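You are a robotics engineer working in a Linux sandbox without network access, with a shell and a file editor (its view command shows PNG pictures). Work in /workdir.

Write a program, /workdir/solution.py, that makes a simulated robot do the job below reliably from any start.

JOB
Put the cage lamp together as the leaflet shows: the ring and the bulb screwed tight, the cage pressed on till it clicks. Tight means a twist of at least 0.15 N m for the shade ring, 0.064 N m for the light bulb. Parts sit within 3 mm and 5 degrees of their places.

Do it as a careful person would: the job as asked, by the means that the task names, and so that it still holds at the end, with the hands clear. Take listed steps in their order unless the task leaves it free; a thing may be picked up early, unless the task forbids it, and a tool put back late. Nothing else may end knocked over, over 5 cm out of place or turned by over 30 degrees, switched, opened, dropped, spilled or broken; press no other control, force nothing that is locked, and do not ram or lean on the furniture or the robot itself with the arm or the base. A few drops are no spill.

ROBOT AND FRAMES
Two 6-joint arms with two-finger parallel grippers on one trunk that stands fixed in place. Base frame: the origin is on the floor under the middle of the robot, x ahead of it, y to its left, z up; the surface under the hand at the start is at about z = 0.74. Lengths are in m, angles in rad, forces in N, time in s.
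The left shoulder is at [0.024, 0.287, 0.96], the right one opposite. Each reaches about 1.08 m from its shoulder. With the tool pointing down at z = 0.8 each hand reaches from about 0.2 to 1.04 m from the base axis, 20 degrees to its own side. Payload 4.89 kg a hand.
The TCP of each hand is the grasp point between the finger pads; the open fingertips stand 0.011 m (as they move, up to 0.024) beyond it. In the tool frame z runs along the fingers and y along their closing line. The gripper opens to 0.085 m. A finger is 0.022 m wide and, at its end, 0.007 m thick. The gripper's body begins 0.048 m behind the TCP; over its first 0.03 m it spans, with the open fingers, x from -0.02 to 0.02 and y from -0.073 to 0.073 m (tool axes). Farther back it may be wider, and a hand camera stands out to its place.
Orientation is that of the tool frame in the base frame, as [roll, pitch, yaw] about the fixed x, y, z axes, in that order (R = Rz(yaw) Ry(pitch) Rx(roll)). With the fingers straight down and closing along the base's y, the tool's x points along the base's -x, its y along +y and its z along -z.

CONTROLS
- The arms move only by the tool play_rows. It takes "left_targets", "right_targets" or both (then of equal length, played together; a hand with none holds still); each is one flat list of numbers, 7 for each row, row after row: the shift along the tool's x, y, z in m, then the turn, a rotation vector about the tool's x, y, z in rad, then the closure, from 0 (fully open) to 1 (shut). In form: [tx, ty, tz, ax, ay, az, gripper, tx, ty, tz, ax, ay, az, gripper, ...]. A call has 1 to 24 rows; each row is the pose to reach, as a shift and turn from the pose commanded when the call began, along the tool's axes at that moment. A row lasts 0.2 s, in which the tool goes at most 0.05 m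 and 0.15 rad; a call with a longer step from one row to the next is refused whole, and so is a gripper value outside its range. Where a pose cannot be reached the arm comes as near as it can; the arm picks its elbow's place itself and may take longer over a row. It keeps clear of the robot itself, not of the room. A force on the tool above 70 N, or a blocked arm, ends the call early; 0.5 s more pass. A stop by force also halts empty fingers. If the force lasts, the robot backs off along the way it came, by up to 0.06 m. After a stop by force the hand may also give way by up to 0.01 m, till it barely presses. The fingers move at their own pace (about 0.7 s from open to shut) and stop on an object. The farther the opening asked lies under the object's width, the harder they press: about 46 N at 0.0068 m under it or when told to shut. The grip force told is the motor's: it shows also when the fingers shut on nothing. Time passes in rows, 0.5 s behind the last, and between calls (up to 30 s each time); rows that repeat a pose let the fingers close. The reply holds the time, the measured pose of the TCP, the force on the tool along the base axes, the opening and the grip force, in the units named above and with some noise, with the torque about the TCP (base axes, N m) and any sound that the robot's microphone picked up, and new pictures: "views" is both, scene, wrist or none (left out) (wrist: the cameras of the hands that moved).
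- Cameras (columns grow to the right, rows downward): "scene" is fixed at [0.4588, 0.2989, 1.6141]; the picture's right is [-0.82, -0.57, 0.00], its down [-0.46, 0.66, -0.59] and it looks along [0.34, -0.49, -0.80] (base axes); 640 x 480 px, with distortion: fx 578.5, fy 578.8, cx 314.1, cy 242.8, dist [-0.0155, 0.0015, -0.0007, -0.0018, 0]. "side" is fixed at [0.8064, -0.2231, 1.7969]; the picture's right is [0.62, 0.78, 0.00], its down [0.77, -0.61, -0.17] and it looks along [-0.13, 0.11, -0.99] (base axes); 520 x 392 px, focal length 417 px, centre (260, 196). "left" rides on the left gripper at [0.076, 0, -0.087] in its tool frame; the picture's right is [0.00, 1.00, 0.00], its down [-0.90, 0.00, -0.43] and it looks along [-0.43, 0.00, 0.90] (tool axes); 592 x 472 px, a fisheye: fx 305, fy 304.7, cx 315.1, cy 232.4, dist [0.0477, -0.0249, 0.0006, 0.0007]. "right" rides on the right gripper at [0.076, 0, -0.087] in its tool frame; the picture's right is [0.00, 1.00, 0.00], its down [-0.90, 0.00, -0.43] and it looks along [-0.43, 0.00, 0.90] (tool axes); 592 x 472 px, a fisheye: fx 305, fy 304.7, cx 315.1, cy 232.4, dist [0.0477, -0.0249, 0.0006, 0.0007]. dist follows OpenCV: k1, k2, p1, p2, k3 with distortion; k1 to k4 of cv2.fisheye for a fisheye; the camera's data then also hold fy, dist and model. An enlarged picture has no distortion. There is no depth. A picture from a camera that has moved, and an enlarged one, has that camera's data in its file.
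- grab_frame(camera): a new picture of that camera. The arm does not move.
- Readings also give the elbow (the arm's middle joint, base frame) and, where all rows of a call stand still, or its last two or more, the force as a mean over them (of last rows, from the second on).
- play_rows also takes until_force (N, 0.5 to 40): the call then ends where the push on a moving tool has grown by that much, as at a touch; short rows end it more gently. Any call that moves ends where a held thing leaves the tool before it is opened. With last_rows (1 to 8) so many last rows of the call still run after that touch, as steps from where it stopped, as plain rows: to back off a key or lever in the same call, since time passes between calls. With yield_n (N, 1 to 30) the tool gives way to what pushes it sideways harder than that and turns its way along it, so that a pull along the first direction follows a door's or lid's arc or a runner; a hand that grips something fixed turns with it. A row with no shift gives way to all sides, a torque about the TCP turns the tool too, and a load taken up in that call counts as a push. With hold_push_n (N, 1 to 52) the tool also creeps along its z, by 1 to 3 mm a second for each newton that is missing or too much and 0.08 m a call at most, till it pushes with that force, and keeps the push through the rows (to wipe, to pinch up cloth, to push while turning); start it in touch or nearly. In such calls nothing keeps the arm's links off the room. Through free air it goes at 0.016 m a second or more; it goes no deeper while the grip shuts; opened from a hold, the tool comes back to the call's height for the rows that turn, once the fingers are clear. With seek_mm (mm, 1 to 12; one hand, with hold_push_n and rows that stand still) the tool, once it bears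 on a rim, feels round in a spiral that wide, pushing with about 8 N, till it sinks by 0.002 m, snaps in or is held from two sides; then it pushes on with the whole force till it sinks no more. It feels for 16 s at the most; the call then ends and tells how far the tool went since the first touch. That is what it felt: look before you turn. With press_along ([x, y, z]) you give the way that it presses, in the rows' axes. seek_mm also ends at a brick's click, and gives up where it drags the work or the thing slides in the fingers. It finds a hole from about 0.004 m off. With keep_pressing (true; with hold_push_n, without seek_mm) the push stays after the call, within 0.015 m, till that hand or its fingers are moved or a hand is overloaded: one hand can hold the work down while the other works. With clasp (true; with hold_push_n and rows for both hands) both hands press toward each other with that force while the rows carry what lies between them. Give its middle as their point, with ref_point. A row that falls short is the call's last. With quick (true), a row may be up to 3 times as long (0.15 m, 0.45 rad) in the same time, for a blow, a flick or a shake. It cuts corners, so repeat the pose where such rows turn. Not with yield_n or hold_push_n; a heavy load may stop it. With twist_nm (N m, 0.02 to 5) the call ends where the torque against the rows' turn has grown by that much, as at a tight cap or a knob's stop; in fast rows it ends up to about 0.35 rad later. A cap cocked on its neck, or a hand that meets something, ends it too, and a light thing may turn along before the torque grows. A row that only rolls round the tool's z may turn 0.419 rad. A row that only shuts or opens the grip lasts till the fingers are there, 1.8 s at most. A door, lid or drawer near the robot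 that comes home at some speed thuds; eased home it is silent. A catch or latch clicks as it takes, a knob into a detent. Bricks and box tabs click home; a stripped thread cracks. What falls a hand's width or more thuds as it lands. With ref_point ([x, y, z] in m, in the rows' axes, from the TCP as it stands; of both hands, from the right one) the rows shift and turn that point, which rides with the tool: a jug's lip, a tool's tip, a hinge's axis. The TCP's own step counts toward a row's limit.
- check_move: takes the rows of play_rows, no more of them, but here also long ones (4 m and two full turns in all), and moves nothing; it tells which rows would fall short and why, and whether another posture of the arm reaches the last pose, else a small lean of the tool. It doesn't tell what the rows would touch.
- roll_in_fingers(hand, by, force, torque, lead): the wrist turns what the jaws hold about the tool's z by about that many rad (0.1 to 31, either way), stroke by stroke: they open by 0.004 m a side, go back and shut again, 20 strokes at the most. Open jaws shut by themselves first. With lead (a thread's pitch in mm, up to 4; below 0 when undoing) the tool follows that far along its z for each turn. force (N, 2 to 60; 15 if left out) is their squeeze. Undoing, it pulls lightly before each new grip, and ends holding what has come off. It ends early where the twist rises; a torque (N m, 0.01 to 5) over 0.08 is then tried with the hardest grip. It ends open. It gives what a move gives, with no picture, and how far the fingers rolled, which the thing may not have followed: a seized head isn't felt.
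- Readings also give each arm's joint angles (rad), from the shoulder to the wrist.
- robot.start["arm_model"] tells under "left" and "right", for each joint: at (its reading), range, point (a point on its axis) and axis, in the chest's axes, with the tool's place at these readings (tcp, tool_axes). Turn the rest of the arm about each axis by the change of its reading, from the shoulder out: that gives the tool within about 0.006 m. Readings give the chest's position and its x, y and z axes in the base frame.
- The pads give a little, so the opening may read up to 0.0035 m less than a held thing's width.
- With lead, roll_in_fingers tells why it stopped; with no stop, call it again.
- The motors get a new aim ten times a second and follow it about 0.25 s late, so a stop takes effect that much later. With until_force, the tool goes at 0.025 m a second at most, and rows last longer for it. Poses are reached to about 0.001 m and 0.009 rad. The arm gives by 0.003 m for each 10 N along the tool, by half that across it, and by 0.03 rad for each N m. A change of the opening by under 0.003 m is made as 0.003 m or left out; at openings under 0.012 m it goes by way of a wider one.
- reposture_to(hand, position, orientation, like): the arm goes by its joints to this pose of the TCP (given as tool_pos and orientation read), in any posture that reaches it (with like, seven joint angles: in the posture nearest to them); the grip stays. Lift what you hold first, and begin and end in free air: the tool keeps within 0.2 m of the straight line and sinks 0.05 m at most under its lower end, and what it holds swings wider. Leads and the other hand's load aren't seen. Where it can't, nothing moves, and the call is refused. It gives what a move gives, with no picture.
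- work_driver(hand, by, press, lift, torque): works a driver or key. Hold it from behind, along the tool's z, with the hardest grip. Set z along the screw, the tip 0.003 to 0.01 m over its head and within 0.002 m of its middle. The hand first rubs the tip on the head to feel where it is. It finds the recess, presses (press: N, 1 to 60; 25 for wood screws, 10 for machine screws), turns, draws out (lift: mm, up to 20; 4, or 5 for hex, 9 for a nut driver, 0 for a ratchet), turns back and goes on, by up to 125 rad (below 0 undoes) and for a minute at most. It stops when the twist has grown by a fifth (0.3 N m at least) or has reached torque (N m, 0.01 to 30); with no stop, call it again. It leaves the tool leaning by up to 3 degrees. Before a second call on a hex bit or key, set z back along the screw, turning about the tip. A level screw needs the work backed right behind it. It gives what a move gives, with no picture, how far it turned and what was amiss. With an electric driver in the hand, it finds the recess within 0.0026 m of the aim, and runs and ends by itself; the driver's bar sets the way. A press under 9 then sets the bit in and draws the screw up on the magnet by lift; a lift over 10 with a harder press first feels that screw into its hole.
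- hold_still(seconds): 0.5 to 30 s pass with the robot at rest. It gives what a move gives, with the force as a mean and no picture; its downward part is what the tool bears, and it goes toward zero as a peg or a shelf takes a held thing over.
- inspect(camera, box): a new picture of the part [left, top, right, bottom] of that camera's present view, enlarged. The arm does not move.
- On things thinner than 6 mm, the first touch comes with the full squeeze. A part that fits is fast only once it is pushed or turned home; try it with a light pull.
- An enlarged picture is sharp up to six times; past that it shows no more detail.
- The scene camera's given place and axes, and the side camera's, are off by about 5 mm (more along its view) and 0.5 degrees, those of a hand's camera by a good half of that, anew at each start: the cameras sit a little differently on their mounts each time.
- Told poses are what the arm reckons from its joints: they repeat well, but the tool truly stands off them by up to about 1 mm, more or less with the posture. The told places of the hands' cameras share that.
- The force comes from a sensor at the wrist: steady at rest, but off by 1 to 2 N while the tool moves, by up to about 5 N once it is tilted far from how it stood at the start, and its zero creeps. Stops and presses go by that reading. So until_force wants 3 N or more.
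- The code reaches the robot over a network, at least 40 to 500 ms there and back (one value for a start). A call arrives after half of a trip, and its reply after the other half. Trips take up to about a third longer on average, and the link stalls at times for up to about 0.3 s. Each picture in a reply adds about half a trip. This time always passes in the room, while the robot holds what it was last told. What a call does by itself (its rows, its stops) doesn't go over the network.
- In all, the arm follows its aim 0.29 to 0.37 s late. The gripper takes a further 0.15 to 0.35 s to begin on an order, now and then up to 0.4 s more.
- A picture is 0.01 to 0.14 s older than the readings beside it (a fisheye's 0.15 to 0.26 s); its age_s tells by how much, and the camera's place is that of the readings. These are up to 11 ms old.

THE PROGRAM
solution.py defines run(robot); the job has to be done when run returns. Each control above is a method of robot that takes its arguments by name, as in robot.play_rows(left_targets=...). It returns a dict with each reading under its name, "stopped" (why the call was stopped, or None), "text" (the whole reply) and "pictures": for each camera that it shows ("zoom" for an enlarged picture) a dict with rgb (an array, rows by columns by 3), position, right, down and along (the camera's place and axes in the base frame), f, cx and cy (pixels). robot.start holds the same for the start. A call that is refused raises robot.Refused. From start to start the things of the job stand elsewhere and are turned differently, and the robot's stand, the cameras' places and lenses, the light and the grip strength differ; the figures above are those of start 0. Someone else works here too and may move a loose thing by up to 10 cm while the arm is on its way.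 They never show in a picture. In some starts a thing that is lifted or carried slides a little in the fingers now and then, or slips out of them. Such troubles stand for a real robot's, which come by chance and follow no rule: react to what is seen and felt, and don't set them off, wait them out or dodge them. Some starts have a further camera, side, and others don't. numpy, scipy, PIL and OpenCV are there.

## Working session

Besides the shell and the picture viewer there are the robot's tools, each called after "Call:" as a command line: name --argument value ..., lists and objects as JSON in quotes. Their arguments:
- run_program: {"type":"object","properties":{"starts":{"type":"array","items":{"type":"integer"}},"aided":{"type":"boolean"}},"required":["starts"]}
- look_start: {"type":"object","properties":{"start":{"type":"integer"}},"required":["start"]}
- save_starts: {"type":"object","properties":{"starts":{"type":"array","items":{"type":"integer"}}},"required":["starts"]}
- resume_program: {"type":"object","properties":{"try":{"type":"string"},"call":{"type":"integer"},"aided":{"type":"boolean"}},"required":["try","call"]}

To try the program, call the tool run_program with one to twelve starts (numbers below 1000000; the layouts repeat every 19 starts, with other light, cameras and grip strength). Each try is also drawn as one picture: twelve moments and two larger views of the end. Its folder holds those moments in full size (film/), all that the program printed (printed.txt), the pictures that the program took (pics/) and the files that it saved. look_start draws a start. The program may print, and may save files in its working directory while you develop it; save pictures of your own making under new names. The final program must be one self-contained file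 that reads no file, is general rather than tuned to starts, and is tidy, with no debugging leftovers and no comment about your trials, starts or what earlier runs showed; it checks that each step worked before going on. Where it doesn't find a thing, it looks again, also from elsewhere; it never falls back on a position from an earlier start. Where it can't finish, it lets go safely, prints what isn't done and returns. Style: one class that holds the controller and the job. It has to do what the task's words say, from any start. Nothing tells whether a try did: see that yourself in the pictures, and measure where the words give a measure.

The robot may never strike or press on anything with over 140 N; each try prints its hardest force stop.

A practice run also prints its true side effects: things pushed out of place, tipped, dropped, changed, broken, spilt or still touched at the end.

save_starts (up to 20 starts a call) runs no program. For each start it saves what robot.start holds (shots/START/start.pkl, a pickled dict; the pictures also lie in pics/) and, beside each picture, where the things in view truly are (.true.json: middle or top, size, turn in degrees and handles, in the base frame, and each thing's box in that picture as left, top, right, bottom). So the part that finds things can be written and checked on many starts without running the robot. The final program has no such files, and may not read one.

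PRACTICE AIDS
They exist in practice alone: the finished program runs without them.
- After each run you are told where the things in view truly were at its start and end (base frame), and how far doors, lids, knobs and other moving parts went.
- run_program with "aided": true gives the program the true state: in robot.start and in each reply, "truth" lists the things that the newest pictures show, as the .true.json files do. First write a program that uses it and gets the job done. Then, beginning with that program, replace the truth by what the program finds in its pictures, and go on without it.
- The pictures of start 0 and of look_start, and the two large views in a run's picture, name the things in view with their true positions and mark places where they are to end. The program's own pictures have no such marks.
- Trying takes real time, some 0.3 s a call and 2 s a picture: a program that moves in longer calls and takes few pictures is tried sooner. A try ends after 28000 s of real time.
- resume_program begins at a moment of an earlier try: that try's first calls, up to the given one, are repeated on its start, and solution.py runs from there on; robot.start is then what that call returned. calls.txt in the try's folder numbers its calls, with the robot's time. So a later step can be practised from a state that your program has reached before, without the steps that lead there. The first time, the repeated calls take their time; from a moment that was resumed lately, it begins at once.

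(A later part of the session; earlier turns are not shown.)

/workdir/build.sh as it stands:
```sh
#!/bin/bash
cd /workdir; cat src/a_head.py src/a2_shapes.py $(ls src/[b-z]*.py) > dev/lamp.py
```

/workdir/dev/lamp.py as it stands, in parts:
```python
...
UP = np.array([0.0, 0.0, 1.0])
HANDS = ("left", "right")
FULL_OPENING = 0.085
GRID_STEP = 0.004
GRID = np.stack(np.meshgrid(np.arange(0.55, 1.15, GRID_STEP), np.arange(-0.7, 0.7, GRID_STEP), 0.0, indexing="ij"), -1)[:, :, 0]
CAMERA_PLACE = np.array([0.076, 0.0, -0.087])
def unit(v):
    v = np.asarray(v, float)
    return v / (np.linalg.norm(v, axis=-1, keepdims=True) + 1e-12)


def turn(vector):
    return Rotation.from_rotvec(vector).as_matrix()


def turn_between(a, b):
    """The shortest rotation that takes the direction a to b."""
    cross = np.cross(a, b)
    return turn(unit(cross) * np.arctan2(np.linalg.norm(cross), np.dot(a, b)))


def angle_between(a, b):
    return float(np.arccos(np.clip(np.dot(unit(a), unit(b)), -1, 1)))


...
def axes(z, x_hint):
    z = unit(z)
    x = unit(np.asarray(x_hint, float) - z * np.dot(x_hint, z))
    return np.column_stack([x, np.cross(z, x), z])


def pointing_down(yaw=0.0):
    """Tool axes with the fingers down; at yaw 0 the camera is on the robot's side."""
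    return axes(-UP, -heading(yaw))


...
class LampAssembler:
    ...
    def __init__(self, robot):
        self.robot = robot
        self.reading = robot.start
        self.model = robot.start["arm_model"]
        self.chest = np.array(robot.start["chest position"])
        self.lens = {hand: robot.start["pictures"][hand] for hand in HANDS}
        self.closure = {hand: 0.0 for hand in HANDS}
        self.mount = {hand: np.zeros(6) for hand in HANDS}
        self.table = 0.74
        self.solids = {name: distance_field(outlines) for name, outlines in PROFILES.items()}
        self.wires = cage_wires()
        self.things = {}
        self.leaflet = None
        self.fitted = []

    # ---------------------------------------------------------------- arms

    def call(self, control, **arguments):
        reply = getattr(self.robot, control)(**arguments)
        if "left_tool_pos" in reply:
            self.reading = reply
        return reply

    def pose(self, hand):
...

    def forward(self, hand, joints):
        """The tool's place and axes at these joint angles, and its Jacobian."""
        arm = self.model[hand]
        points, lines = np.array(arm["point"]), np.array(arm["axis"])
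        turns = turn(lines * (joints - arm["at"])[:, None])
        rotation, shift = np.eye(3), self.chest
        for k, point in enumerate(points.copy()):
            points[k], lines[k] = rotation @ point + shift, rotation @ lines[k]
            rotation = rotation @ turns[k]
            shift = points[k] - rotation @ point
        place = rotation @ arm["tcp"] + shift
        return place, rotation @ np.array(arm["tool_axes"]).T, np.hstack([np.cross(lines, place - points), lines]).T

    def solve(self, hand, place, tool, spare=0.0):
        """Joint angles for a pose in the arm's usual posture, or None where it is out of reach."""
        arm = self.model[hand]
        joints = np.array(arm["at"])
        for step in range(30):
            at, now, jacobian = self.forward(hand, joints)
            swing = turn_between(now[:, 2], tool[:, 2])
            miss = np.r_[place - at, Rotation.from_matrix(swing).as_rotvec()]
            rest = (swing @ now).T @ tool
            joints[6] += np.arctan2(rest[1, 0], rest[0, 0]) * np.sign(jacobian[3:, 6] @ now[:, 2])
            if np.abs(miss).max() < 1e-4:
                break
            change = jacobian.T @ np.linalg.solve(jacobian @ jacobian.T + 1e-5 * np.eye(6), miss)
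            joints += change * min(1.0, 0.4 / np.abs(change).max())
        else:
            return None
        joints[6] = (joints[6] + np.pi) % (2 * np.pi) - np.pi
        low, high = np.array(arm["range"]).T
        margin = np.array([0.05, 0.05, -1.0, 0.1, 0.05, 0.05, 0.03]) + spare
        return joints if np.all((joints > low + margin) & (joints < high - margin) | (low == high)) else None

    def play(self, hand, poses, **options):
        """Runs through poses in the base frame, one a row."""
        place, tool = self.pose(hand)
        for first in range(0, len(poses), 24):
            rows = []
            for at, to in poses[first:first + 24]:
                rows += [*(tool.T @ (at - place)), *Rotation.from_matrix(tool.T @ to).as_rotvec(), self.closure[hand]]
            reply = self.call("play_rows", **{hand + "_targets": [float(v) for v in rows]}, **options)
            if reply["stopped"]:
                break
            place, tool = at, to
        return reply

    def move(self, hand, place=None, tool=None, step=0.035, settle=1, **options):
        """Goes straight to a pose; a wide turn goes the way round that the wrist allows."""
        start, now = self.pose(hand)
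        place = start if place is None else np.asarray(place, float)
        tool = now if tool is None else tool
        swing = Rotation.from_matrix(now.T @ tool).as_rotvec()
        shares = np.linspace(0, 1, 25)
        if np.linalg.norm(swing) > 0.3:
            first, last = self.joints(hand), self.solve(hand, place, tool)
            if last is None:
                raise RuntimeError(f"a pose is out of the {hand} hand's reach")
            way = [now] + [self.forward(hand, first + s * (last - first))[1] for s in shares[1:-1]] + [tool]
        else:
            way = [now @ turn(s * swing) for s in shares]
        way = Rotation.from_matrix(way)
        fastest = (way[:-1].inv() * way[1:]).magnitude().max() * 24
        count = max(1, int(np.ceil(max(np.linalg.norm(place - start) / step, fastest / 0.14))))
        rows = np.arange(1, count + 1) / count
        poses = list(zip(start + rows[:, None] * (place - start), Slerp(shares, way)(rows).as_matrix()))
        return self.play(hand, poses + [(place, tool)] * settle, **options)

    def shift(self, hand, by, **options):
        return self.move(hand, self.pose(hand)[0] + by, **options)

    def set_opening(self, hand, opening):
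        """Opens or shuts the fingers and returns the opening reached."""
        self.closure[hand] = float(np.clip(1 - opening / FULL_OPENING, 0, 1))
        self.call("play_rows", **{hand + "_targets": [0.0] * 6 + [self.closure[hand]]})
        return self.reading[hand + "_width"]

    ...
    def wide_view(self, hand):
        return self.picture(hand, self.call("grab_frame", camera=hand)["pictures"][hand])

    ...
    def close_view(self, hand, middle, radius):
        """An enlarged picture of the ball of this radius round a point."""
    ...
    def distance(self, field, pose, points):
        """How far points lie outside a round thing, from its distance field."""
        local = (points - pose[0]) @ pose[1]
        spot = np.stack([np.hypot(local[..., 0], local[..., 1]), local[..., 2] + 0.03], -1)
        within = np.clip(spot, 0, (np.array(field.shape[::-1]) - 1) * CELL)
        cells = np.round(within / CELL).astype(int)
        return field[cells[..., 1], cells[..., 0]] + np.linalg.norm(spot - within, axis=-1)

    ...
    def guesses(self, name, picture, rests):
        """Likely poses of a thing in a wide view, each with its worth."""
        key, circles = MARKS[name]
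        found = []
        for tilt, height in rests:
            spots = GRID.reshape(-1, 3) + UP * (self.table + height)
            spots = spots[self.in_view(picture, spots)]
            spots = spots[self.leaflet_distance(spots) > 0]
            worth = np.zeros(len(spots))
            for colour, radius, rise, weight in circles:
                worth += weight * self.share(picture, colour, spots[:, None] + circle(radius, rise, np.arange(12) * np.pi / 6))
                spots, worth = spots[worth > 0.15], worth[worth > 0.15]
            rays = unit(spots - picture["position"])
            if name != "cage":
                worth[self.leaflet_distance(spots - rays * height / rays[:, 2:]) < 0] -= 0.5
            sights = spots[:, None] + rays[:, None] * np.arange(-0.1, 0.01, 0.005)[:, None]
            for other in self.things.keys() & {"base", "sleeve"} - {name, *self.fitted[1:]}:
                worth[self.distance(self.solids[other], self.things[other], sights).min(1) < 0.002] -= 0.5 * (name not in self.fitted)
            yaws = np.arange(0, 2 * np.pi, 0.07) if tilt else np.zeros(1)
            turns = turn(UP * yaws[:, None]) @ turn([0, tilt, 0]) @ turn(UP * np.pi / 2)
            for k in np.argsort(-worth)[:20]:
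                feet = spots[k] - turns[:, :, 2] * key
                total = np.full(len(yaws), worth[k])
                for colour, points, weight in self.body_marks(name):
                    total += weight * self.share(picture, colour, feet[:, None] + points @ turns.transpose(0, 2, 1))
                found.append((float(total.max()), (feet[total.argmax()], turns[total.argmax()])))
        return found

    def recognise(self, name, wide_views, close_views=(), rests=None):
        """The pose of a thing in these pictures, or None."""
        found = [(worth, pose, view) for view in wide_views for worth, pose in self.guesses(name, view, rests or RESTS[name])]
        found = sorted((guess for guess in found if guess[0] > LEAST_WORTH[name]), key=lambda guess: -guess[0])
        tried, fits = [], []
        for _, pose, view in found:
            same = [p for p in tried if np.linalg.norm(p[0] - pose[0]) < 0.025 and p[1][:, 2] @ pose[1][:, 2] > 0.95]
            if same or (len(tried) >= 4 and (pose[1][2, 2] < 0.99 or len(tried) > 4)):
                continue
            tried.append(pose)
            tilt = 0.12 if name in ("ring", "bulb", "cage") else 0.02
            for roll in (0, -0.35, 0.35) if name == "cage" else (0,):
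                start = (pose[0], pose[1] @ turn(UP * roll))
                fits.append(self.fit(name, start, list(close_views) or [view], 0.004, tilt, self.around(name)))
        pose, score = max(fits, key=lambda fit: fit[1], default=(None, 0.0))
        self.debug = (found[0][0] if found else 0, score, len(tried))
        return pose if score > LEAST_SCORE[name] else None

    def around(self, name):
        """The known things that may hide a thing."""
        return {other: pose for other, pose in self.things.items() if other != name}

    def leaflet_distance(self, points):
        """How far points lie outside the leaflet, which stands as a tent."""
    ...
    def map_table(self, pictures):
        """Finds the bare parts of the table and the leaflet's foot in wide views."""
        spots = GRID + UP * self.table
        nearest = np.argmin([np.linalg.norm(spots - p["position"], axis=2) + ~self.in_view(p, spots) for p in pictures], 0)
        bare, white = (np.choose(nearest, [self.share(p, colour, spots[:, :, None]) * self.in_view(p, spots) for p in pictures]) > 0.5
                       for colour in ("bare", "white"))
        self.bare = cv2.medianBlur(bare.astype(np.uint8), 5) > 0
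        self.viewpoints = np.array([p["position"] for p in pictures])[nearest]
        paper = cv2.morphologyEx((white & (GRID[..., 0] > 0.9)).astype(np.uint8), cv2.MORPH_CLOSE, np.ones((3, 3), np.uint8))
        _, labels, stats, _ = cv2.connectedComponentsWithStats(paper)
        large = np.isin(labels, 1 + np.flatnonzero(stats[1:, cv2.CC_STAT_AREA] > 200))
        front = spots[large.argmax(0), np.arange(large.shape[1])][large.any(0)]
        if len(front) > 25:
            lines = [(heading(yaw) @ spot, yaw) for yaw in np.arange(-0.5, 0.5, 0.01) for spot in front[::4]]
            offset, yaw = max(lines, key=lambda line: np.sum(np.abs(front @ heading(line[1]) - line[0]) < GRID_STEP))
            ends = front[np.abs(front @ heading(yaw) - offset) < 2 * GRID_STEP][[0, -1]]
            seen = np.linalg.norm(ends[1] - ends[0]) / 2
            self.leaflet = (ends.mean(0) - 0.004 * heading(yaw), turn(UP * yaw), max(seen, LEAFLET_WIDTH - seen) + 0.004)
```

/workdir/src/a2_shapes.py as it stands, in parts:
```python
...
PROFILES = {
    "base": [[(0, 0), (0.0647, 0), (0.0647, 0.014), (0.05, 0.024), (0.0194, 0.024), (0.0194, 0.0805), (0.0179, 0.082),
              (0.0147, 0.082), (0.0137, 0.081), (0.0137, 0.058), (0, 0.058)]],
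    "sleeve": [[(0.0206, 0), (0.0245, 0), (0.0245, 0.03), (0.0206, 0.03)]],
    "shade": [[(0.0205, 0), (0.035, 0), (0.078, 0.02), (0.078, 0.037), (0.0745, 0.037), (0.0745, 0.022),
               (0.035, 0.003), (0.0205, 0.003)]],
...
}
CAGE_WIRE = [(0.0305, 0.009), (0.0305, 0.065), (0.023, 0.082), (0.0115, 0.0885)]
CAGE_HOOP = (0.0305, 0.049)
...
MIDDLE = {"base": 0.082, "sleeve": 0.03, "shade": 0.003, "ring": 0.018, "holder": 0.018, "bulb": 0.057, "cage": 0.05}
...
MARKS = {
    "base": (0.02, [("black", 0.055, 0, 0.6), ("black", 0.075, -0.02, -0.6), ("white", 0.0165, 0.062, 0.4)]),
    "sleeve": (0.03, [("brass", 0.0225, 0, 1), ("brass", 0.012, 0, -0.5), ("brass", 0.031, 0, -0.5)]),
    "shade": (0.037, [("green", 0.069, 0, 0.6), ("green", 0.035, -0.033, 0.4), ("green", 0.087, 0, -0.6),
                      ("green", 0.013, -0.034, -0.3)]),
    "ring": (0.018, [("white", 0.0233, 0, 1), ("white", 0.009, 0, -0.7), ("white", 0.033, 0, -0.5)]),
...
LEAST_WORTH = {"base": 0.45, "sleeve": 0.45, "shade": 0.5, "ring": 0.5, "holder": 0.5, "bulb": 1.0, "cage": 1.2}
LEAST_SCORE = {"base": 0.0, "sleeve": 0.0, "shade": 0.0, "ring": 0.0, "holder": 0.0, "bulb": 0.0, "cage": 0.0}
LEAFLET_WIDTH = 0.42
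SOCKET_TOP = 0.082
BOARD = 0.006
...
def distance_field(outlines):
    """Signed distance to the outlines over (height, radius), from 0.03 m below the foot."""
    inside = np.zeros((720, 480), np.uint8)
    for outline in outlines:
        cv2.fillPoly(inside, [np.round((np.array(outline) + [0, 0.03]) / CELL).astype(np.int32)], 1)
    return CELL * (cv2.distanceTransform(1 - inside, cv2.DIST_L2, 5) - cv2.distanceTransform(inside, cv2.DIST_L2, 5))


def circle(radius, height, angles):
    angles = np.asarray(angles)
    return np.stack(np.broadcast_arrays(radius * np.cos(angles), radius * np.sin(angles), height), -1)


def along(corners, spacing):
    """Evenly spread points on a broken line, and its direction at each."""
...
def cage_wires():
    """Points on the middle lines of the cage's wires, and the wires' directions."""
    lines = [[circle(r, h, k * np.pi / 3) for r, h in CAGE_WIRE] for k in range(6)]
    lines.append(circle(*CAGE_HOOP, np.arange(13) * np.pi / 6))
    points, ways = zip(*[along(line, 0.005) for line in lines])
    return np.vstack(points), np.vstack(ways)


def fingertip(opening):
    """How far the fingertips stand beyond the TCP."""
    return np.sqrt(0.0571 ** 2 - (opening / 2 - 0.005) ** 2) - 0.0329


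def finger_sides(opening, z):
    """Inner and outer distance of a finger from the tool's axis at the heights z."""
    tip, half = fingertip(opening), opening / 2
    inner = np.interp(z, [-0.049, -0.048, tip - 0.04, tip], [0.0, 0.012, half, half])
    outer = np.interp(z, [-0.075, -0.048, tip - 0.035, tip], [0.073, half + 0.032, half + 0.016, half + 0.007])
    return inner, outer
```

```bash
cd /workdir && cat >> src/a2_shapes.py <<'E'
# Heights over the base's foot: where a part meets the lamp, where it rests when let go, and where it belongs.
ENTRY = {"sleeve": 0.082, "shade": 0.082, "ring": 0.082, "bulb": 0.082, "cage": 0.075}
LOOSE = {"sleeve": 0.024, "shade": 0.054, "ring": 0.066, "bulb": 0.069, "cage": 0.068}
SEAT = {"base": 0.0, "sleeve": 0.024, "shade": 0.054, "ring": 0.057, "bulb": 0.058, "cage": 0.062}
# Heights at which a held part is lined up with the lamp.
HOVER = {"sleeve": [0.115], "shade": [0.09], "ring": [0.115], "bulb": [0.1], "cage": [0.15, 0.088]}
# The twist to screw to, in N m, with a margin over what counts as tight.
TWIST = {"ring": 0.27, "bulb": 0.105}
# Ways to hold a part: the point (radius, height) between the pads, the width there, the tool's leans from the
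# part's axis, how far the TCP may stay behind the point, and a cost.
GRIPS = {
    "base": [((0, 0.075), 0.0388, [0, 0.25], [0], 0)],
    "sleeve": [((0, 0.026), 0.049, [0], [0, 0.004, 0.008], 0)],
    "shade": [((0.0763, 0.049), 0.0036, [0], [0, 0.003], 0)],
    "ring": [((0, 0.025), 0.0536, [0], [0, 0.003, 0.006], 0)],
    "bulb": [((0, 0.057), 0.046, np.arange(0, 2.1, 0.15), [0, 0.004, 0.008, 0.012], 0),
             ((0, 0.012), 0.026, np.arange(1.2, 2.0, 0.15), [0.01, 0.014, 0.018], 1)],
    "cage": [((0, 0.052), 0.0638, np.arange(0, 0.7, 0.15), [0.014], 0),
             ((0, 0.055), 0.0638, np.arange(0.75, 2.5, 0.12), [0, 0.005], 0),
             ((0, 0.008), 0.0652, np.arange(1.2, 2.5, 0.15), [0, 0.005], 1),
             ((0, 0.107), 0.018, np.arange(1.45, 1.9, 0.15), [0.005, 0.012], 2)],
}
MOST_LEAN = 1.0
STAND_OFF = 0.08


def hand_balls(opening):
    """Balls (x, y, z, radius) in the tool frame that cover the fingers, the gripper, its camera and the wrist."""
    tip = fingertip(opening)
    heights = np.r_[tip - np.array([0.002, 0.013, 0.025, 0.037]), -0.035, -0.05, -0.065]
    widths = np.interp(heights, [tip - 0.04, tip - 0.03], [0.018, 0.009])
    balls = [(x, side * y, z, 0.002) for z, half, inner, outer in zip(heights, widths, *finger_sides(opening, heights))
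             for x in (-half, 0, half) for y in (inner + 0.002, outer - 0.002) for side in (-1, 1)]
    return np.array(balls + [(0.081, 0, -0.097, 0.026), (0.05, 0, -0.11, 0.015), (-0.045, 0, -0.095, 0.02),
                             (-0.045, 0, -0.12, 0.02), (0, 0, -0.105, 0.042), (0, 0, -0.145, 0.043),
                             (0, 0, -0.19, 0.045), (0, 0, -0.242, 0.06)])


def part_balls(name, pose):
    """Small balls spread over a part's hull."""
    spots = np.vstack([HULLS[name][0], along(HULLS[name][0], 0.012)[0]])
    points = circle(spots[:, :1], spots[:, 1:], np.arange(16) * np.pi / 8).reshape(-1, 3) @ pose[1].T + pose[0]
    return np.c_[points, np.full(len(points), 0.001)]


def compose(outer, inner):
    return outer[0] + outer[1] @ inner[0], outer[1] @ inner[1]


def inverse(pose):
    return -pose[1].T @ pose[0], pose[1].T
E
python - <<'E'
s=open('src/a2_shapes.py').read()
s=s.replace('CAGE_WIRE = [','HULLS = dict(PROFILES, cage=[[(0, 0), (0.0326, 0), (0.032, 0.065), (0.0245, 0.083), (0.009, 0.094), (0.009, 0.109), (0, 0.109)]])\nCAGE_WIRE = [',1)
s=s.replace('LEAST_SCORE = {"base": 0.0, "sleeve": 0.0, "shade": 0.0, "ring": 0.0, "holder": 0.0, "bulb": 0.0, "cage": 0.0}','LEAST_SCORE = {"base": 0.35, "sleeve": 0.35, "shade": 0.4, "ring": 0.35, "holder": 0.4, "bulb": 0.35, "cage": 0.32}')
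open('src/a2_shapes.py','w').write(s)
s=open('src/b_motion.py').read()
a=s.index('        self.table = 0.74'); b=s.index('    # ---------------------------------------------------------------- arms')
s=s[:a]+'''        self.solids = {name: distance_field(outlines) for name, outlines in PROFILES.items()}
        self.hulls = {name: distance_field(outlines) for name, outlines in HULLS.items()}
        self.wires = cage_wires()
        self.table = 0.74
        self.bare = None
        self.leaflet = None
        self.things = {}
        self.on_lamp = {"base": 0.0}
        self.hand = None
        self.held = None

'''+s[b:]
s=s.replace('''        return place, rotation @ np.array(arm["tool_axes"]).T, np.hstack([np.cross(lines, place - points), lines]).T''','''        jacobian = np.hstack([np.cross(lines, place - points), lines]).T
        return place, rotation @ np.array(arm["tool_axes"]).T, jacobian, points''').replace("and its Jacobian.","its Jacobian and the joints' places.").replace("at, now, jacobian = self.forward","at, now, jacobian, _ = self.forward")
s=s.replace('''        joints = np.array(arm["at"])
        for step in range(30):''','''        joints = np.array(arm["at"])
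        if np.linalg.norm(place - 0.242 * tool[:, 2] - self.shoulder(hand)) > 0.93:
            return None
        for _ in range(30):''')
s=s.replace('''    def forward(self''','''    def shoulder(self, hand):
        return self.chest + self.model[hand]["point"][0]

    def outward(self, hand, place):
        """The level direction from an arm's shoulder to a place."""
        return unit((place - self.shoulder(hand)) * [1, 1, 0])

    def forward(self''')
a=s.index('    def move(self'); b=s.index('    def shift(')
s=s[:a]+'''    def swing(self, hand, place, tool):
        """Tool axes on the way to a pose; a wide turn goes the way round that the wrist allows."""
        now = self.pose(hand)[1]
        direct = Rotation.from_matrix(now.T @ tool).as_rotvec()
        if np.linalg.norm(direct) < 0.3:
            return now @ turn(SHARES[:, None] * direct)
        first, last = self.joints(hand), self.solve(hand, place, tool)
        if last is None:
            raise RuntimeError(f"a pose is out of the {hand} hand's reach")
        return np.array([now] + [self.forward(hand, first + s * (last - first))[1] for s in SHARES[1:-1]] + [tool])

    def move(self, hand, place=None, tool=None, step=0.03, settle=2, **options):
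        """Goes straight to a pose."""
        start, now = self.pose(hand)
        place = start if place is None else np.asarray(place, float)
        tool = now if tool is None else tool
        way = Rotation.from_matrix(self.swing(hand, place, tool))
        fastest = (way[:-1].inv() * way[1:]).magnitude().max() * (len(SHARES) - 1)
        count = max(1, int(np.ceil(max(np.linalg.norm(place - start) / step, fastest / 0.13))))
        rows = np.arange(1, count + 1) / count
        poses = list(zip(start + rows[:, None] * (place - start), Slerp(SHARES, way)(rows).as_matrix()))
        return self.play(hand, poses + [(place, tool)] * settle, **options)

    def roll(self, hand, angle, pace, **options):
        """Turns the tool about its own axis, by pace in a row."""
        count = int(np.ceil(abs(angle) / pace))
        for first in range(0, count, 20):
            rows = [[0.0] * 5 + [float(k * angle / count), self.closure[hand]] for k in range(1, min(20, count - first) + 1)]
            reply = self.call("play_rows", **{hand + "_targets": sum(rows + rows[-1:] * 2, [])}, **options)
            if reply["stopped"]:
                break
        return reply

'''+s[b:]
s=s.replace('''            if reply["stopped"]:
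                break
            place, tool = at, to
''','''            if self.held and abs(reply[hand + "_width"] - self.held["width"]) > 0.003 and hand == self.hand:
                raise RuntimeError(f"the {self.held['name']} has slipped from the fingers")
            if reply["stopped"]:
                break
            place, tool = at, to
''')
open('src/b_motion.py','w').write(s)
s=open('src/a_head.py').read()
s=s.replace('GRID_STEP = 0.004\n','SHARES = np.linspace(0, 1, 25)\nGRID_STEP = 0.004\n')
open('src/a_head.py','w').write(s)
s=open('src/d_find.py').read()
a=s.index('            for other in self.things.keys() &'); b=s.index('            yaws = np.arange')
s=s[:a]+'''            for other in self.things.keys() & {"base", "sleeve"} - {name} - self.on_lamp.keys() * (name in self.on_lamp):
                worth[self.distance(self.solids[other], self.things[other], sights).min(1) < 0.002] -= 0.5
'''.replace(" - self.on_lamp.keys() * (name in self.on_lamp)","").replace('worth[self.distance(self.solids[other], self.things[other], sights).min(1) < 0.002] -= 0.5','if name not in self.on_lamp:\n                    worth[self.distance(self.solids[other], self.things[other], sights).min(1) < 0.002] -= 0.5')+s[b:]
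s=s.replace('''        self.debug = (found[0][0] if found else 0, score, len(tried))
''','')
s=s.replace('''        self.viewpoints = np.array([p["position"] for p in pictures])[nearest]
''','')
s=s.replace('''        return {other: pose for other, pose in self.things.items() if other != name}
''','''        others = dict(self.things)
        if self.held:
            others[self.held["name"]] = self.held_pose()
        others.pop(name, None)
        return others
''')
open('src/d_find.py','w').write(s)
E
cat > src/e_plan.py <<'E'

    # ------------------------------------------------------------ planning

    def room(self, balls, places, tools, skip=()):
        """With balls carried to each pose: their gap to the nearest thing, and their height over the boards."""
        points = places[..., None, :] + balls[:, :3] @ np.swapaxes(tools, -1, -2)
        gap = self.leaflet_distance(points)
        for name, pose in self.things.items():
            if name not in skip:
                gap = np.minimum(gap, self.distance(self.hulls[name], pose, points))
        return (gap - balls[:, 3]).min(-1), (points[..., 2] - balls[:, 3]).min(-1) - self.table - BOARD

    def reaches(self, hand, place, tool, spare=0.1):
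        """Whether the arm reaches a pose with its wrist and forearm clear of everything."""
        joints = self.solve(hand, place, tool, spare)
        if joints is None:
            return False
        elbow, first, second = self.forward(hand, joints)[3][3:6]
        balls = np.c_[np.vstack([np.linspace(elbow, first, 6), second]), np.full(7, 0.065)]
        return min(self.room(balls, np.zeros(3), np.eye(3))) > 0.01

    def held_pose(self):
        return compose(self.pose(self.hand), self.held["pose"])

    def travel(self, place, tool):
        """Takes the working hand to a pose over whatever stands between, no higher than it has to."""
        hand = self.hand
        start = self.pose(hand)[0]
        balls = hand_balls(self.reading[hand + "_width"])
        if self.held:
            balls = np.vstack([balls, part_balls(self.held["name"], self.held["pose"])])
        tools = self.swing(hand, place, tool)
        line = np.linspace(start, place, len(tools))
        for height in np.arange(line[:, 2].min(), 1.15, 0.01):
            line[:, 2] = np.maximum(np.linspace(max(start[2], height), max(place[2], height), len(tools)), height)
            if np.min(self.room(balls, line, tools)) > 0.012:
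                break
        for at, to in ((line[0], None), (line[-1], tool), (place, tool)):
            if to is tool or at[2] > start[2] + 0.002:
                if np.linalg.norm(at - self.pose(hand)[0]) > 0.002 or to is tool and not np.allclose(self.pose(hand)[1], tool, atol=0.01):
                    self.move(hand, at, to)
        at, now = self.pose(hand)
        if np.linalg.norm(at - place) > 0.005 or not np.allclose(now, tool, atol=0.05):
            raise RuntimeError(f"the {hand} hand didn't get where it was sent")

    def grips(self, name, pose):
        """All grips on a part that keep clear of other things, the best first."""
        found = []
        for (radius, height), width, leans, backs, extra in GRIPS[name]:
            rolls = np.arange(0, 2 * np.pi - 0.01, np.pi / 3 if name == "cage" else np.pi / 18) + np.pi / 2
            roll, lean, side, back = (v.ravel() for v in np.meshgrid(rolls, leans, (-1, 1), backs))
            z = -circle(np.sin(lean), np.cos(lean), roll)
            y = circle(side, 0.0, roll + np.pi / 2)
            tools = pose[1] @ np.stack([np.cross(y, z), y, z], -1)
            places = pose[0] + (circle(radius, height, roll + np.pi / 2) - back[:, None] * z) @ pose[1].T
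            tilt = np.arccos(np.clip(-tools[:, 2, 2], -1, 1))
            cost = extra + 30 * back + tilt ** 2 + np.where(lean < MOST_LEAN, lean ** 2, 3 + tilt ** 2)
            places, tools, cost, lean = (v[tilt < 0.95] for v in (places, tools, cost, lean))
            over = self.room(hand_balls(width), places, tools, self.things)[1]
            for slack in (0.018, 0.009):
                balls = hand_balls(width + slack)
                gap = np.min([self.room(balls, places - way * tools[:, :, 2], tools, [name])[0]
                              for way in (0, 0.02, STAND_OFF)], 0)
                low = np.minimum(over, self.room(balls, places, tools, self.things)[1])
                total = cost + 0.4 * (slack < 0.01) + 80 * np.maximum(0.008 - gap, 0)
                found += [dict(cost=total[k], place=places[k], tool=tools[k], width=width, opening=width + slack,
                               direct=lean[k] < MOST_LEAN) for k in np.flatnonzero((gap > 0.002) & (low > 0.002))]
        return sorted(found, key=lambda grip: grip["cost"])

    def choose_grip(self, name, pose):
        """The best grip that a hand reaches and, unless it is only for turning the part round, can put on the lamp."""
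        hands = sorted(HANDS, key=lambda hand: np.linalg.norm(pose[0] - self.shoulder(hand)))
        grips = self.grips(name, pose)
        for hand in hands:
            for grip in grips:
                place, tool = grip["place"], grip["tool"]
                if self.reaches(hand, place, tool) and self.solve(hand, place - STAND_OFF * tool[:, 2], tool, 0.05) is not None \
                        and self.solve(hand, place + 0.04 * UP, tool, 0.05) is not None:
                    if name != "base" and grip["direct"]:
                        if self.turn_on_lamp(hand, name, compose(inverse((place, tool)), pose), grip["width"]) is None:
                            continue
                    return dict(grip, hand=hand)
        return None

    def turn_on_lamp(self, hand, name, held, width):
        """How to turn a held part about the upright so that the hand can put it on the lamp; None if no way does."""
        foot = self.things["base"][0]
        turns = turn(UP * np.arange(0, 2 * np.pi, np.pi / 12)[:, None])
        tools = turns @ held[1].T
        places = foot + UP * LOOSE[name] - tools @ held[0]
        balls = hand_balls(width + 0.014)
        gap = np.min([self.room(balls, places - way * tools[:, :, 2], tools, self.on_lamp)[0] for way in (0, 0.05)], 0)
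        gap = np.minimum(gap, self.room(balls, places, tools)[0] + 0.01)
        out = self.outward(hand, foot)
        now = self.pose(hand)[1]
        cost = (places - 0.24 * tools[:, :, 2] - foot) @ out * 8 + 40 * np.maximum(0.02 - gap, 0) - 0.1 * (tools * now).sum((1, 2))
        for k in np.argsort(cost):
            top = places[k] + UP * (HOVER[name][0] - LOOSE[name] + 0.015)
            if gap[k] > 0.005 and self.reaches(hand, places[k], tools[k], 0.25) and self.reaches(hand, top, tools[k], 0.15):
                return turns[k]
        return None

    def clear_table(self):
        """For each cell of the grid, how far the table is bare round it, with the base's own place counted as bare."""
        bare = self.bare | (np.linalg.norm(GRID - self.first_place * [1, 1, 0], axis=2) < 0.078)
        return cv2.distanceTransform(bare.astype(np.uint8), cv2.DIST_L2, 5) * GRID_STEP

    def work_place(self):
        """The nearest place for the base where it stands flat, both arms reach it and the parts leave room."""
        spots = GRID + UP * self.table
        cost = np.linalg.norm(spots - self.things["base"][0], axis=2) + 200 * np.maximum(0.074 - self.clear_table(), 0)
        cost += 50 * np.maximum(0.72 - spots[..., 0], 0) + 20 * np.maximum(0.16 - self.leaflet_distance(spots), 0)
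        for hand in HANDS:
            cost += 10 * np.maximum(np.linalg.norm((spots - self.shoulder(hand))[..., :2], axis=2) - 0.82, 0)
        for name in self.things.keys() - self.on_lamp.keys():
            gap = self.distance(self.hulls[name], self.things[name], spots + 0.03 * UP)
            cost += 4 * np.maximum((0.1 if name in ("sleeve", "shade") else 0.16) - gap, 0)
        return spots.reshape(-1, 3)[cost.argmin()]

    def resting_pose(self):
        """A pose on the table for the held part, from which it can be taken again for the lamp."""
        hand, name = self.hand, self.held["name"]
        foot, rotation = self.held_pose()
        lying = rotation[2, 2] < 0.8 or name == "bulb"
        spots = GRID[::5, ::5].reshape(-1, 3) + UP * self.table
        cost = np.linalg.norm(spots - foot, axis=1) + 2 * np.maximum(0.06 - self.clear_table()[::5, ::5].ravel(), 0)
        cost += 3 * np.maximum(np.linalg.norm((spots - self.shoulder(hand))[:, :2], axis=1) - 0.78, 0)
        cost += 3 * np.maximum(np.abs(spots[:, 1]) - 0.38, 0) + 10 * np.maximum(0.72 - spots[:, 0], 0)
        gap = self.room(np.array([[0, 0, 0.03, 0.0]]), spots, np.eye(3))[0]
        cost += 3 * np.maximum(0.1 - gap, 0)
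        for k in np.argsort(cost)[:40]:
            for yaw in (2.2, -2.2, 2.6, -2.6, 1.7, -1.7) if lying else (0,):
                way = turn(UP * yaw) @ self.outward(hand, spots[k])
                axis = way * np.sin(LYING[name]) + UP * np.cos(LYING[name]) if lying else UP
                level = turn_between(unit(rotation[:, 2] * [1, 1, 0]), way) @ rotation if lying else rotation
                pose = (spots[k] - axis * MIDDLE[name], turn_between(level[:, 2], axis) @ level)
                pose = (pose[0] + UP * (self.table + BOARD - part_balls(name, pose)[:, 2].min()), pose[1])
                place, tool = compose(pose, inverse(self.held["pose"]))
                balls = np.vstack([hand_balls(self.held["width"] + 0.014), part_balls(name, self.held["pose"])])
                if self.room(balls, place, tool)[0] > 0.012 and self.reaches(hand, place, tool) \
                        and self.reaches(hand, place - STAND_OFF * tool[:, 2], tool):
                    grip = self.choose_grip(name, pose)
                    if grip and grip["direct"]:
                        return pose
        raise RuntimeError(f"there is no room to put the {name} down")
E
sed -i 's/^MOST_LEAN = 1.0/LYING = {"bulb": 1.36, "cage": 1.66}\nMOST_LEAN = 1.0/' src/a2_shapes.py
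cat > src/f_look.py <<'E'

    # ------------------------------------------------------------- looking

    def use(self, hand):
        """Makes a hand the working one, once the other is out of the way."""
        if self.hand not in (hand, None):
            self.park()
        self.hand = hand

    def park(self):
        self.travel(np.array([0.56, self.shoulder(self.hand)[1], 1.02]), pointing_down())

    def look_at(self, middle, yaw, distance=0.24):
        """Brings the working hand's camera over a point, leaning the tool as far as reach and room demand."""
        out = self.outward(self.hand, middle)
        for lean in np.arange(0, 0.9, 0.1):
            tool = turn(np.cross(out, UP) * lean) @ axes(-UP, -turn(UP * yaw) @ out)
            place = middle - tool @ (CAMERA_PLACE + distance * unit([-0.25, 0, 1]))
            if self.room(hand_balls(FULL_OPENING), place, tool)[0] > 0.02 and self.reaches(self.hand, place, tool, 0.15):
                return self.travel(place, tool)
        raise RuntimeError("a thing lies out of reach")

    def note(self, pictures, names):
        """Brings the places of loose things up to date from wide views."""
        for name in names:
            pose = self.recognise(name, pictures)
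            if pose is not None:
                self.things[name] = pose
        if "bulb" in names and "bulb" in self.things and self.things["bulb"][1][2, 2] > 0.9:
            self.things["holder"] = (self.things["bulb"][0], np.eye(3))

    def loose(self):
        return [name for name in PROFILES if name not in self.on_lamp and not (self.held and name == self.held["name"])]

    def survey(self):
        """Looks over the table until the lamp and all loose parts are found."""
        wanted = {"base", *self.loose()} - {"holder"}
        for name in self.loose():
            self.things.pop(name, None)
        found_lamp = False
        for x, y, z, lean, yaw in SURVEY_VIEWS:
            pictures = []
            for hand, side in zip(HANDS, (1, -1)):
                self.hand = hand
                self.set_opening(hand, FULL_OPENING)
                self.travel(np.array([x, side * y, z]), turn([0, -lean, 0]) @ pointing_down(-side * yaw))
                pictures.append(self.wide_view(hand))
                if y < 0.25:
                    self.park()
            if self.bare is None:
                self.map_table(pictures)
            found_lamp = found_lamp or self.find_lamp(pictures)
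            self.note(pictures, [name for name in self.loose() if name not in self.things])
            if found_lamp and wanted <= self.things.keys():
                break
        for self.hand in HANDS:
            self.park()
        self.hand = None
        if not found_lamp:
            raise RuntimeError("the base isn't in sight")

    def set_lamp(self, foot):
        self.things.update({name: (foot + UP * height, np.eye(3)) for name, height in self.on_lamp.items()})

    def find_lamp(self, pictures):
        """Finds the lamp, as far as it is built, in wide views."""
        name = "shade" if "shade" in self.on_lamp else "base"
        known, self.things = self.things, {other: pose for other, pose in self.things.items() if other not in self.on_lamp}
        pose = self.recognise(name, pictures, rests=[(0, SEAT[name] + MARKS[name][0])])
        self.things = known
        if pose is not None:
            self.set_lamp(np.r_[pose[0][:2], self.table])
        return pose is not None

    def view_of(self, name, pose):
        middle, radius = VIEW[name]
        return self.close_view(self.hand, pose[0] + pose[1][:, 2] * middle, radius)

    def locate(self, name):
        """Finds a loose thing exactly, from close by."""
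        if name not in self.things:
            raise RuntimeError(f"the {name} isn't in sight")
        key = self.things[name][0] + self.things[name][1][:, 2] * VIEW[name][0]
        self.use(min(HANDS, key=lambda hand: np.linalg.norm(key - self.shoulder(hand))))
        self.set_opening(self.hand, FULL_OPENING)
        wide, close = [], []
        for yaw in (-0.8, 0.8) if name in LYING else (0,):
            self.look_at(key, yaw)
            wide.append(self.wide_view(self.hand))
            close.append(self.view_of(name, self.things[name]))
        pose = self.recognise(name, wide, close)
        if pose is None or np.linalg.norm(pose[0] + pose[1][:, 2] * VIEW[name][0] - key) > 0.03:
            raise RuntimeError(f"the {name} is no longer where it was")
        self.things[name] = pose
        return pose

    def refit(self, name, pose, shift, tilt):
        """Fits a thing anew in a close view from where the hand is."""
        pose, score = self.fit(name, pose, [self.view_of(name, pose)], shift, tilt, self.around(name))
        if score < LEAST_SCORE[name]:
            raise RuntimeError(f"the {name} is no longer where it was")
        return pose

    def sight_lamp(self):
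        """Finds the lamp's axis exactly, by the socket or, once that is covered, by the ring."""
        name = "ring" if "bulb" in self.on_lamp else "base"
        pose = self.things[name]
        picture = self.close_view(self.hand, self.things["base"][0] + UP * 0.075, 0.04)
        for _ in range(2):
            pose, score = self.fit(name, pose, [picture], [0.003, 0.003, 0.001], 0.002, self.around(name))
            self.set_lamp(pose[0] - UP * self.on_lamp[name])
        if score < LEAST_SCORE[name]:
            raise RuntimeError("the lamp is no longer where it was")
        return self.things["base"][0]

    def sight_held(self):
        """Finds how the held part sits in the fingers."""
        pose = self.refit(self.held["name"], self.held_pose(), 0.003, 0.06)
        self.held["pose"] = compose(inverse(self.pose(self.hand)), pose)

    def calibrate_camera(self, hand):
        """Looks at the socket from all round to learn how a hand's camera sits."""
        self.use(hand)
        self.set_opening(hand, FULL_OPENING)
        top = self.things["base"][0] + UP * SOCKET_TOP
        out = self.outward(hand, top)
        pictures = []
        for yaw, height, lean, way in CALIBRATION_VIEWS:
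            tool = turn(np.cross(turn(UP * way) @ out, UP) * lean) @ axes(-UP, -turn(UP * yaw) @ out)
            self.travel(top - height * tool[:, 2], tool)
            pictures.append(self.close_view(hand, top, 0.035))
        mount, base, miss = self.calibrate(hand, pictures, self.things["base"])
        if miss > 0.001:
            raise RuntimeError(f"the {hand} camera's views of the socket don't agree")
        self.mount[hand], self.table = mount, base[0][2]
        self.set_lamp(base[0])
E
cat >> src/a2_shapes.py <<'E'
E
python - <<'E'
s=open('/workdir/src/a2_shapes.py').read()
s=s.replace('MOST_LEAN = 1.0\n','''# The ball that a close view shows: its middle's height on the axis, and its radius.
VIEW = {"base": (0.04, 0.085), "sleeve": (0.015, 0.045), "shade": (0.02, 0.095), "ring": (0.009, 0.045), "bulb": (0.042, 0.06),
        "cage": (0.052, 0.075)}
# Poses of the left hand for looking over the table (x, y, z, lean, yaw); the right hand's are their mirror images.
SURVEY_VIEWS = [(0.76, 0.27, 1.13, 0.15, 0), (0.86, 0.36, 1.03, 0.2, 0), (0.8, 0.15, 1.03, 0.2, 0.8), (0.66, 0.35, 1.05, 0, -0.8)]
# Views of the socket for calibration: the tool's yaw, its distance, its lean and the way that it leans.
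CALIBRATION_VIEWS = [(-2, 0.04, 0, 0), (-1.2, 0.13, 0, 0), (0, 0.04, 0, 0), (2, 0.04, 0, 0), (1.2, 0.13, 0, 0),
                     (0.6, 0.06, 0.6, 0.9), (-0.6, 0.06, 0.6, -0.9)]
MOST_LEAN = 1.0
''')
open('/workdir/src/a2_shapes.py','w').write(s)
E
cat > src/g_job.py <<'E'

    # ------------------------------------------------------------ handling

    def take_hold(self, name, place, tool, width):
        """Goes in on a part from the stand-off, shuts the fingers and checks what they hold."""
        hand = self.hand
        self.move(hand, place - np.dot(place - self.pose(hand)[0], tool[:, 2]) * tool[:, 2], tool)
        if self.move(hand, place, tool, step=0.005, until_force=6)["stopped"]:
            raise RuntimeError(f"the fingers met something on their way to the {name}")
        self.move(hand, place, tool)
        self.set_opening(hand, 0.0)
        self.move(hand, settle=2)
        found = self.reading[hand + "_width"]
        if not width - (0.009 if name == "cage" else 0.003) < found < width + 0.003:
            raise RuntimeError(f"the fingers didn't find the {name}")
        return found

    def let_go(self):
        """Opens the fingers a little and draws the hand back along its axis."""
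        hand, self.held = self.hand, None
        self.set_opening(hand, min(self.reading[hand + "_width"] + 0.014, FULL_OPENING))
        self.shift(hand, -STAND_OFF * self.pose(hand)[1][:, 2], step=0.02)

    def pick(self, name):
        """Picks a loose thing up. Returns whether the grip is fit for putting it on the lamp."""
        pose = self.locate(name)
        grip = self.choose_grip(name, pose)
        if grip is None:
            raise RuntimeError(f"no grip reaches the {name}")
        self.use(grip["hand"])
        self.set_opening(self.hand, grip["opening"])
        self.travel(grip["place"] - STAND_OFF * grip["tool"][:, 2], grip["tool"])
        seen = self.refit(name, pose, 0.002, 0.02)
        if np.linalg.norm(seen[0] - pose[0]) > 0.008:
            raise RuntimeError(f"the {name} has moved")
        place = compose(seen, compose(inverse(pose), (grip["place"], grip["tool"])))[0]
        width = self.take_hold(name, place, grip["tool"], grip["width"])
        self.held = dict(name=name, width=width, pose=compose(inverse(self.pose(self.hand)), seen))
        del self.things[name]
        self.shift(self.hand, UP * (0.01 if name == "base" else 0.03), step=0.01)
        self.sight_held()
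        return grip["direct"]

    def put_down(self, pose):
        """Sets the held thing on the table by touch."""
        name = self.held["name"]
        place, tool = compose(pose, inverse(self.held["pose"]))
        if name == "base":
            self.move(self.hand, place + UP * 0.01, tool, step=0.015)
        else:
            self.travel(place + UP * 0.02, tool)
        if not self.move(self.hand, place - UP * 0.012, tool, step=0.002, until_force=4)["stopped"]:
            raise RuntimeError(f"the {name} found no support")
        self.things[name] = self.held_pose()
        self.let_go()

    def line_up(self, height, rotation):
        """Brings the held part over the lamp's axis, upright and at this height."""
        for _ in range(4):
            self.sight_held()
            pose = (self.sight_lamp() + UP * height, rotation)
            foot, now = self.held_pose()
            place, tool = compose((pose[0], turn_between(now[:, 2], UP) @ now), inverse(self.held["pose"]))
            self.move(self.hand, place, tool, step=0.01)
            if np.linalg.norm((foot - pose[0])[:2]) < 0.001 and angle_between(now[:, 2], UP) < 0.025:
                break

    def insert(self):
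        """Carries the held part to the lamp and lowers it into its place."""
        hand, name = self.hand, self.held["name"]
        rotation = self.turn_on_lamp(hand, name, self.held["pose"], self.held["width"])
        if rotation is None:
            raise RuntimeError(f"the {name} can't be put on in this grip")
        self.travel(*compose((self.things["base"][0] + UP * HOVER[name][0], rotation), inverse(self.held["pose"])))
        for height in HOVER[name][:-1]:
            self.line_up(height, rotation)
        for _ in range(3):
            above = self.held_pose()[0][2] - self.things["base"][0][2]
            if self.shift(hand, UP * (HOVER[name][-1] - above), step=0.005, until_force=6)["stopped"]:
                break
            self.line_up(HOVER[name][-1], rotation)
            self.shift(hand, UP * (ENTRY[name] + 0.005 - HOVER[name][-1]), step=0.01)
            self.shift(hand, UP * (LOOSE[name] - 0.006 - ENTRY[name] - 0.005), step=0.002, until_force=5)
            above = self.held_pose()[0][2] - self.things["base"][0][2]
            if above < LOOSE[name] + 0.004:
                self.on_lamp[name] = above
                self.set_lamp(self.things["base"][0])
                return self.let_go()
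        raise RuntimeError(f"the {name} doesn't go onto the lamp")

    # ------------------------------------------------------------- the job

    def place_base(self):
        """Stands the base where both hands can work on it."""
        foot = self.locate("base")[0]
        spot = self.work_place()
        if np.linalg.norm((spot - foot)[:2]) > 0.015:
            self.pick("base")
            now = self.held_pose()[1]
            self.put_down((spot, turn_between(now[:, 2], UP) @ now))
            self.set_lamp(np.r_[self.things["base"][0][:2], self.table])

    def put_on(self, name):
        if not self.pick(name):
            self.put_down(self.resting_pose())
            if not self.pick(name):
                raise RuntimeError(f"the {name} still lies the wrong way round")
        self.insert()

    def over_lamp(self, name, height, opening):
        """Brings the hand upright over a part on the lamp, and finds the lamp and that part."""
        hand = self.hand
        foot = self.things["base"][0]
        self.set_opening(hand, opening)
        self.travel(foot + UP * (self.on_lamp[name] + height + 0.05), axes(-UP, -self.outward(hand, foot)))
        foot = self.sight_lamp()
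        pose = self.refit(name, self.things[name], [0.001, 0.001, 0.003], 0.03)
        return foot, pose

    def twist(self):
        return self.reading[self.hand + "_torque"][2]

    def screw(self, name):
        """Screws a part down, stroke by stroke, until it is tight."""
        self.use(self.hand or "right")
        hand = self.hand
        (_, height), width = GRIPS[name][0][:2]
        height += 0.002
        foot, pose = self.over_lamp(name, height, width + 0.014)
        above = pose[0][2] - foot[2]
        for _ in range(9):
            self.roll(hand, -2.8 - self.joints(hand)[6], 0.4)
            place, tool = foot + UP * (above + height), axes(-UP, self.pose(hand)[1][:, 0])
            self.move(hand, np.r_[place[:2], self.pose(hand)[0][2]], tool)
            zero = self.twist()
            self.take_hold(name, place, tool, width)
            self.move(hand, settle=4, hold_push_n=8)
            start = self.pose(hand)[0][2]
            tight = False
            while not tight and self.joints(hand)[6] < 2.5:
                if self.roll(hand, 2.6 - self.joints(hand)[6], 0.1, hold_push_n=8, twist_nm=0.06)["stopped"]:
                    for _ in range(12):
                        self.roll(hand, 0.03, 0.03, hold_push_n=12)
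                        tight = self.twist() - zero > TWIST[name]
                        if tight or self.joints(hand)[6] > 2.95:
                            break
            above += self.pose(hand)[0][2] - start
            self.on_lamp[name] = above
            self.set_lamp(foot)
            if tight:
                self.let_go()
                return
            self.set_opening(hand, width + 0.012)
        raise RuntimeError(f"the {name} doesn't come tight")
E
./build.sh; python - <<'E'
import sys; sys.path[:0]=['/workdir/dev']
import lamp
E
cat > dev/trace.py <<'E'
import time,pickle,functools
from lamp import *
np.set_printoptions(precision=4,suppress=True,linewidth=200)
TN={'base':('lamp base',0.041),'sleeve':('brass sleeve',0.015),'shade':('enamel shade',0.018),'ring':('shade ring',0.009),'bulb':('light bulb',0.04),'cage':('wire cage',0.0545)}
class T(LampAssembler):
    truth={}; depth=0; last_score=0; fits=[]
    def log(s,*a): print('%6.1f'%s.reading['clock'],' '*s.depth,*a,flush=True)
    def call(s,c,**a):
        r=super().call(c,**a)
        for t in r.get('truth') or []: s.truth[t['name']]=t
        extra=[l for l in r['text'].split('\n') if not l.startswith(('left_','right_','chest','clock','truth','picture')) and l.strip()]
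        h=s.hand or 'left'
        if (r.get('stopped') or any('sound' in e for e in extra)) and h+'_tool_pos' in r: s.log('  stop:',[e[:110] for e in extra],r[h+'_tool_pos'],r[h+'_contact_force'],r[h+'_torque'][2])
        return r
    def err(s,name,pose):
        if name not in TN or TN[name][0] not in s.truth: return ''
        t=s.truth[TN[name][0]]; return 'err %s tilt %.1f/%d'%(np.round(1000*(pose[0]+pose[1][:,2]*TN[name][1]-t['centre']),1),np.degrees(angle_between(pose[1][:,2],UP)),t['tilt'])
    def fit(s,name,pose,pictures,shift,tilt,others=None):
        r=super().fit(name,pose,pictures,shift,tilt,others); s.last_score=r[1]; s.last_pics=pictures; return r
    def refit(s,name,pose,*a):
        try: r=super().refit(name,pose,*a)
        except RuntimeError: s.log(' refit',name,'FAILED %.2f'%s.last_score); raise
        s.log(' refit',name,'%.2f'%s.last_score,'d',np.round(1000*(r[0]-pose[0]),1),'%.1f'%np.degrees(angle_between(r[1][:,2],pose[1][:,2])),s.err(name,r)); return r
    def sight_lamp(s):
        b=s.things['base'][0]
        try: return super().sight_lamp()
        finally: s.log(' lamp %.2f'%s.last_score,'d',np.round(1000*(s.things['base'][0]-b),1),s.err('base',s.things['base']))
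    def recognise(s,name,*a,**k):
        r=super().recognise(name,*a,**k)
        s.log(' recognise',name,None if r is None else (np.round(r[0],3),s.err(name,r))); return r
    def choose_grip(s,name,pose):
        t=time.time(); g=super().choose_grip(name,pose)
        s.log(' grip',name,g and (g['hand'],'cost %.2f'%g['cost'],'direct',bool(g['direct']),'w',g['width'],round(g['opening'],3),'z',np.round(g['tool'][:,2],2),'x',np.round(g['tool'][:,0],2),'lean %.2f'%angle_between(-g['tool'][:,2],pose[1][:,2])),'%.1fs'%(time.time()-t)); return g
    def take_hold(s,*a):
        try: return super().take_hold(*a)
        finally: s.log(' hold',s.reading[s.hand+'_width'],s.reading[s.hand+'_contact_force'])
    def calibrate(s,*a):
        r=super().calibrate(*a); s.log(' calib',r[0],r[1][0],r[2]); return r
def wrap(n):
    def f(s,*a,**k):
        s.log(n,*[x for x in a if isinstance(x,str)]); s.depth+=1
        try: return getattr(LampAssembler,n)(s,*a,**k)
        except Exception as e: s.log('!!',n,e); raise
        finally: s.depth-=1
    setattr(T,n,f)
for n in 'survey place_base calibrate_camera put_on pick put_down insert screw press_cage recover'.split():
    if hasattr(LampAssembler,n): wrap(n)
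E
mv dev/trace.py dev/tracer.py
cat > solution.py <<'E'
import sys
sys.path.insert(0,'/workdir/dev')
from tracer import *
def run(robot):
    d=T(robot)
    d.survey(); d.first_place=d.things['base'][0]
    d.place_base()
    d.calibrate_camera('right'); d.calibrate_camera('left')
    for n in('sleeve','shade','ring','bulb','cage'):
        d.put_on(n)
        if n in TWIST: d.screw(n)
    d.log(d.on_lamp)
E
```

```text
(no output)
```

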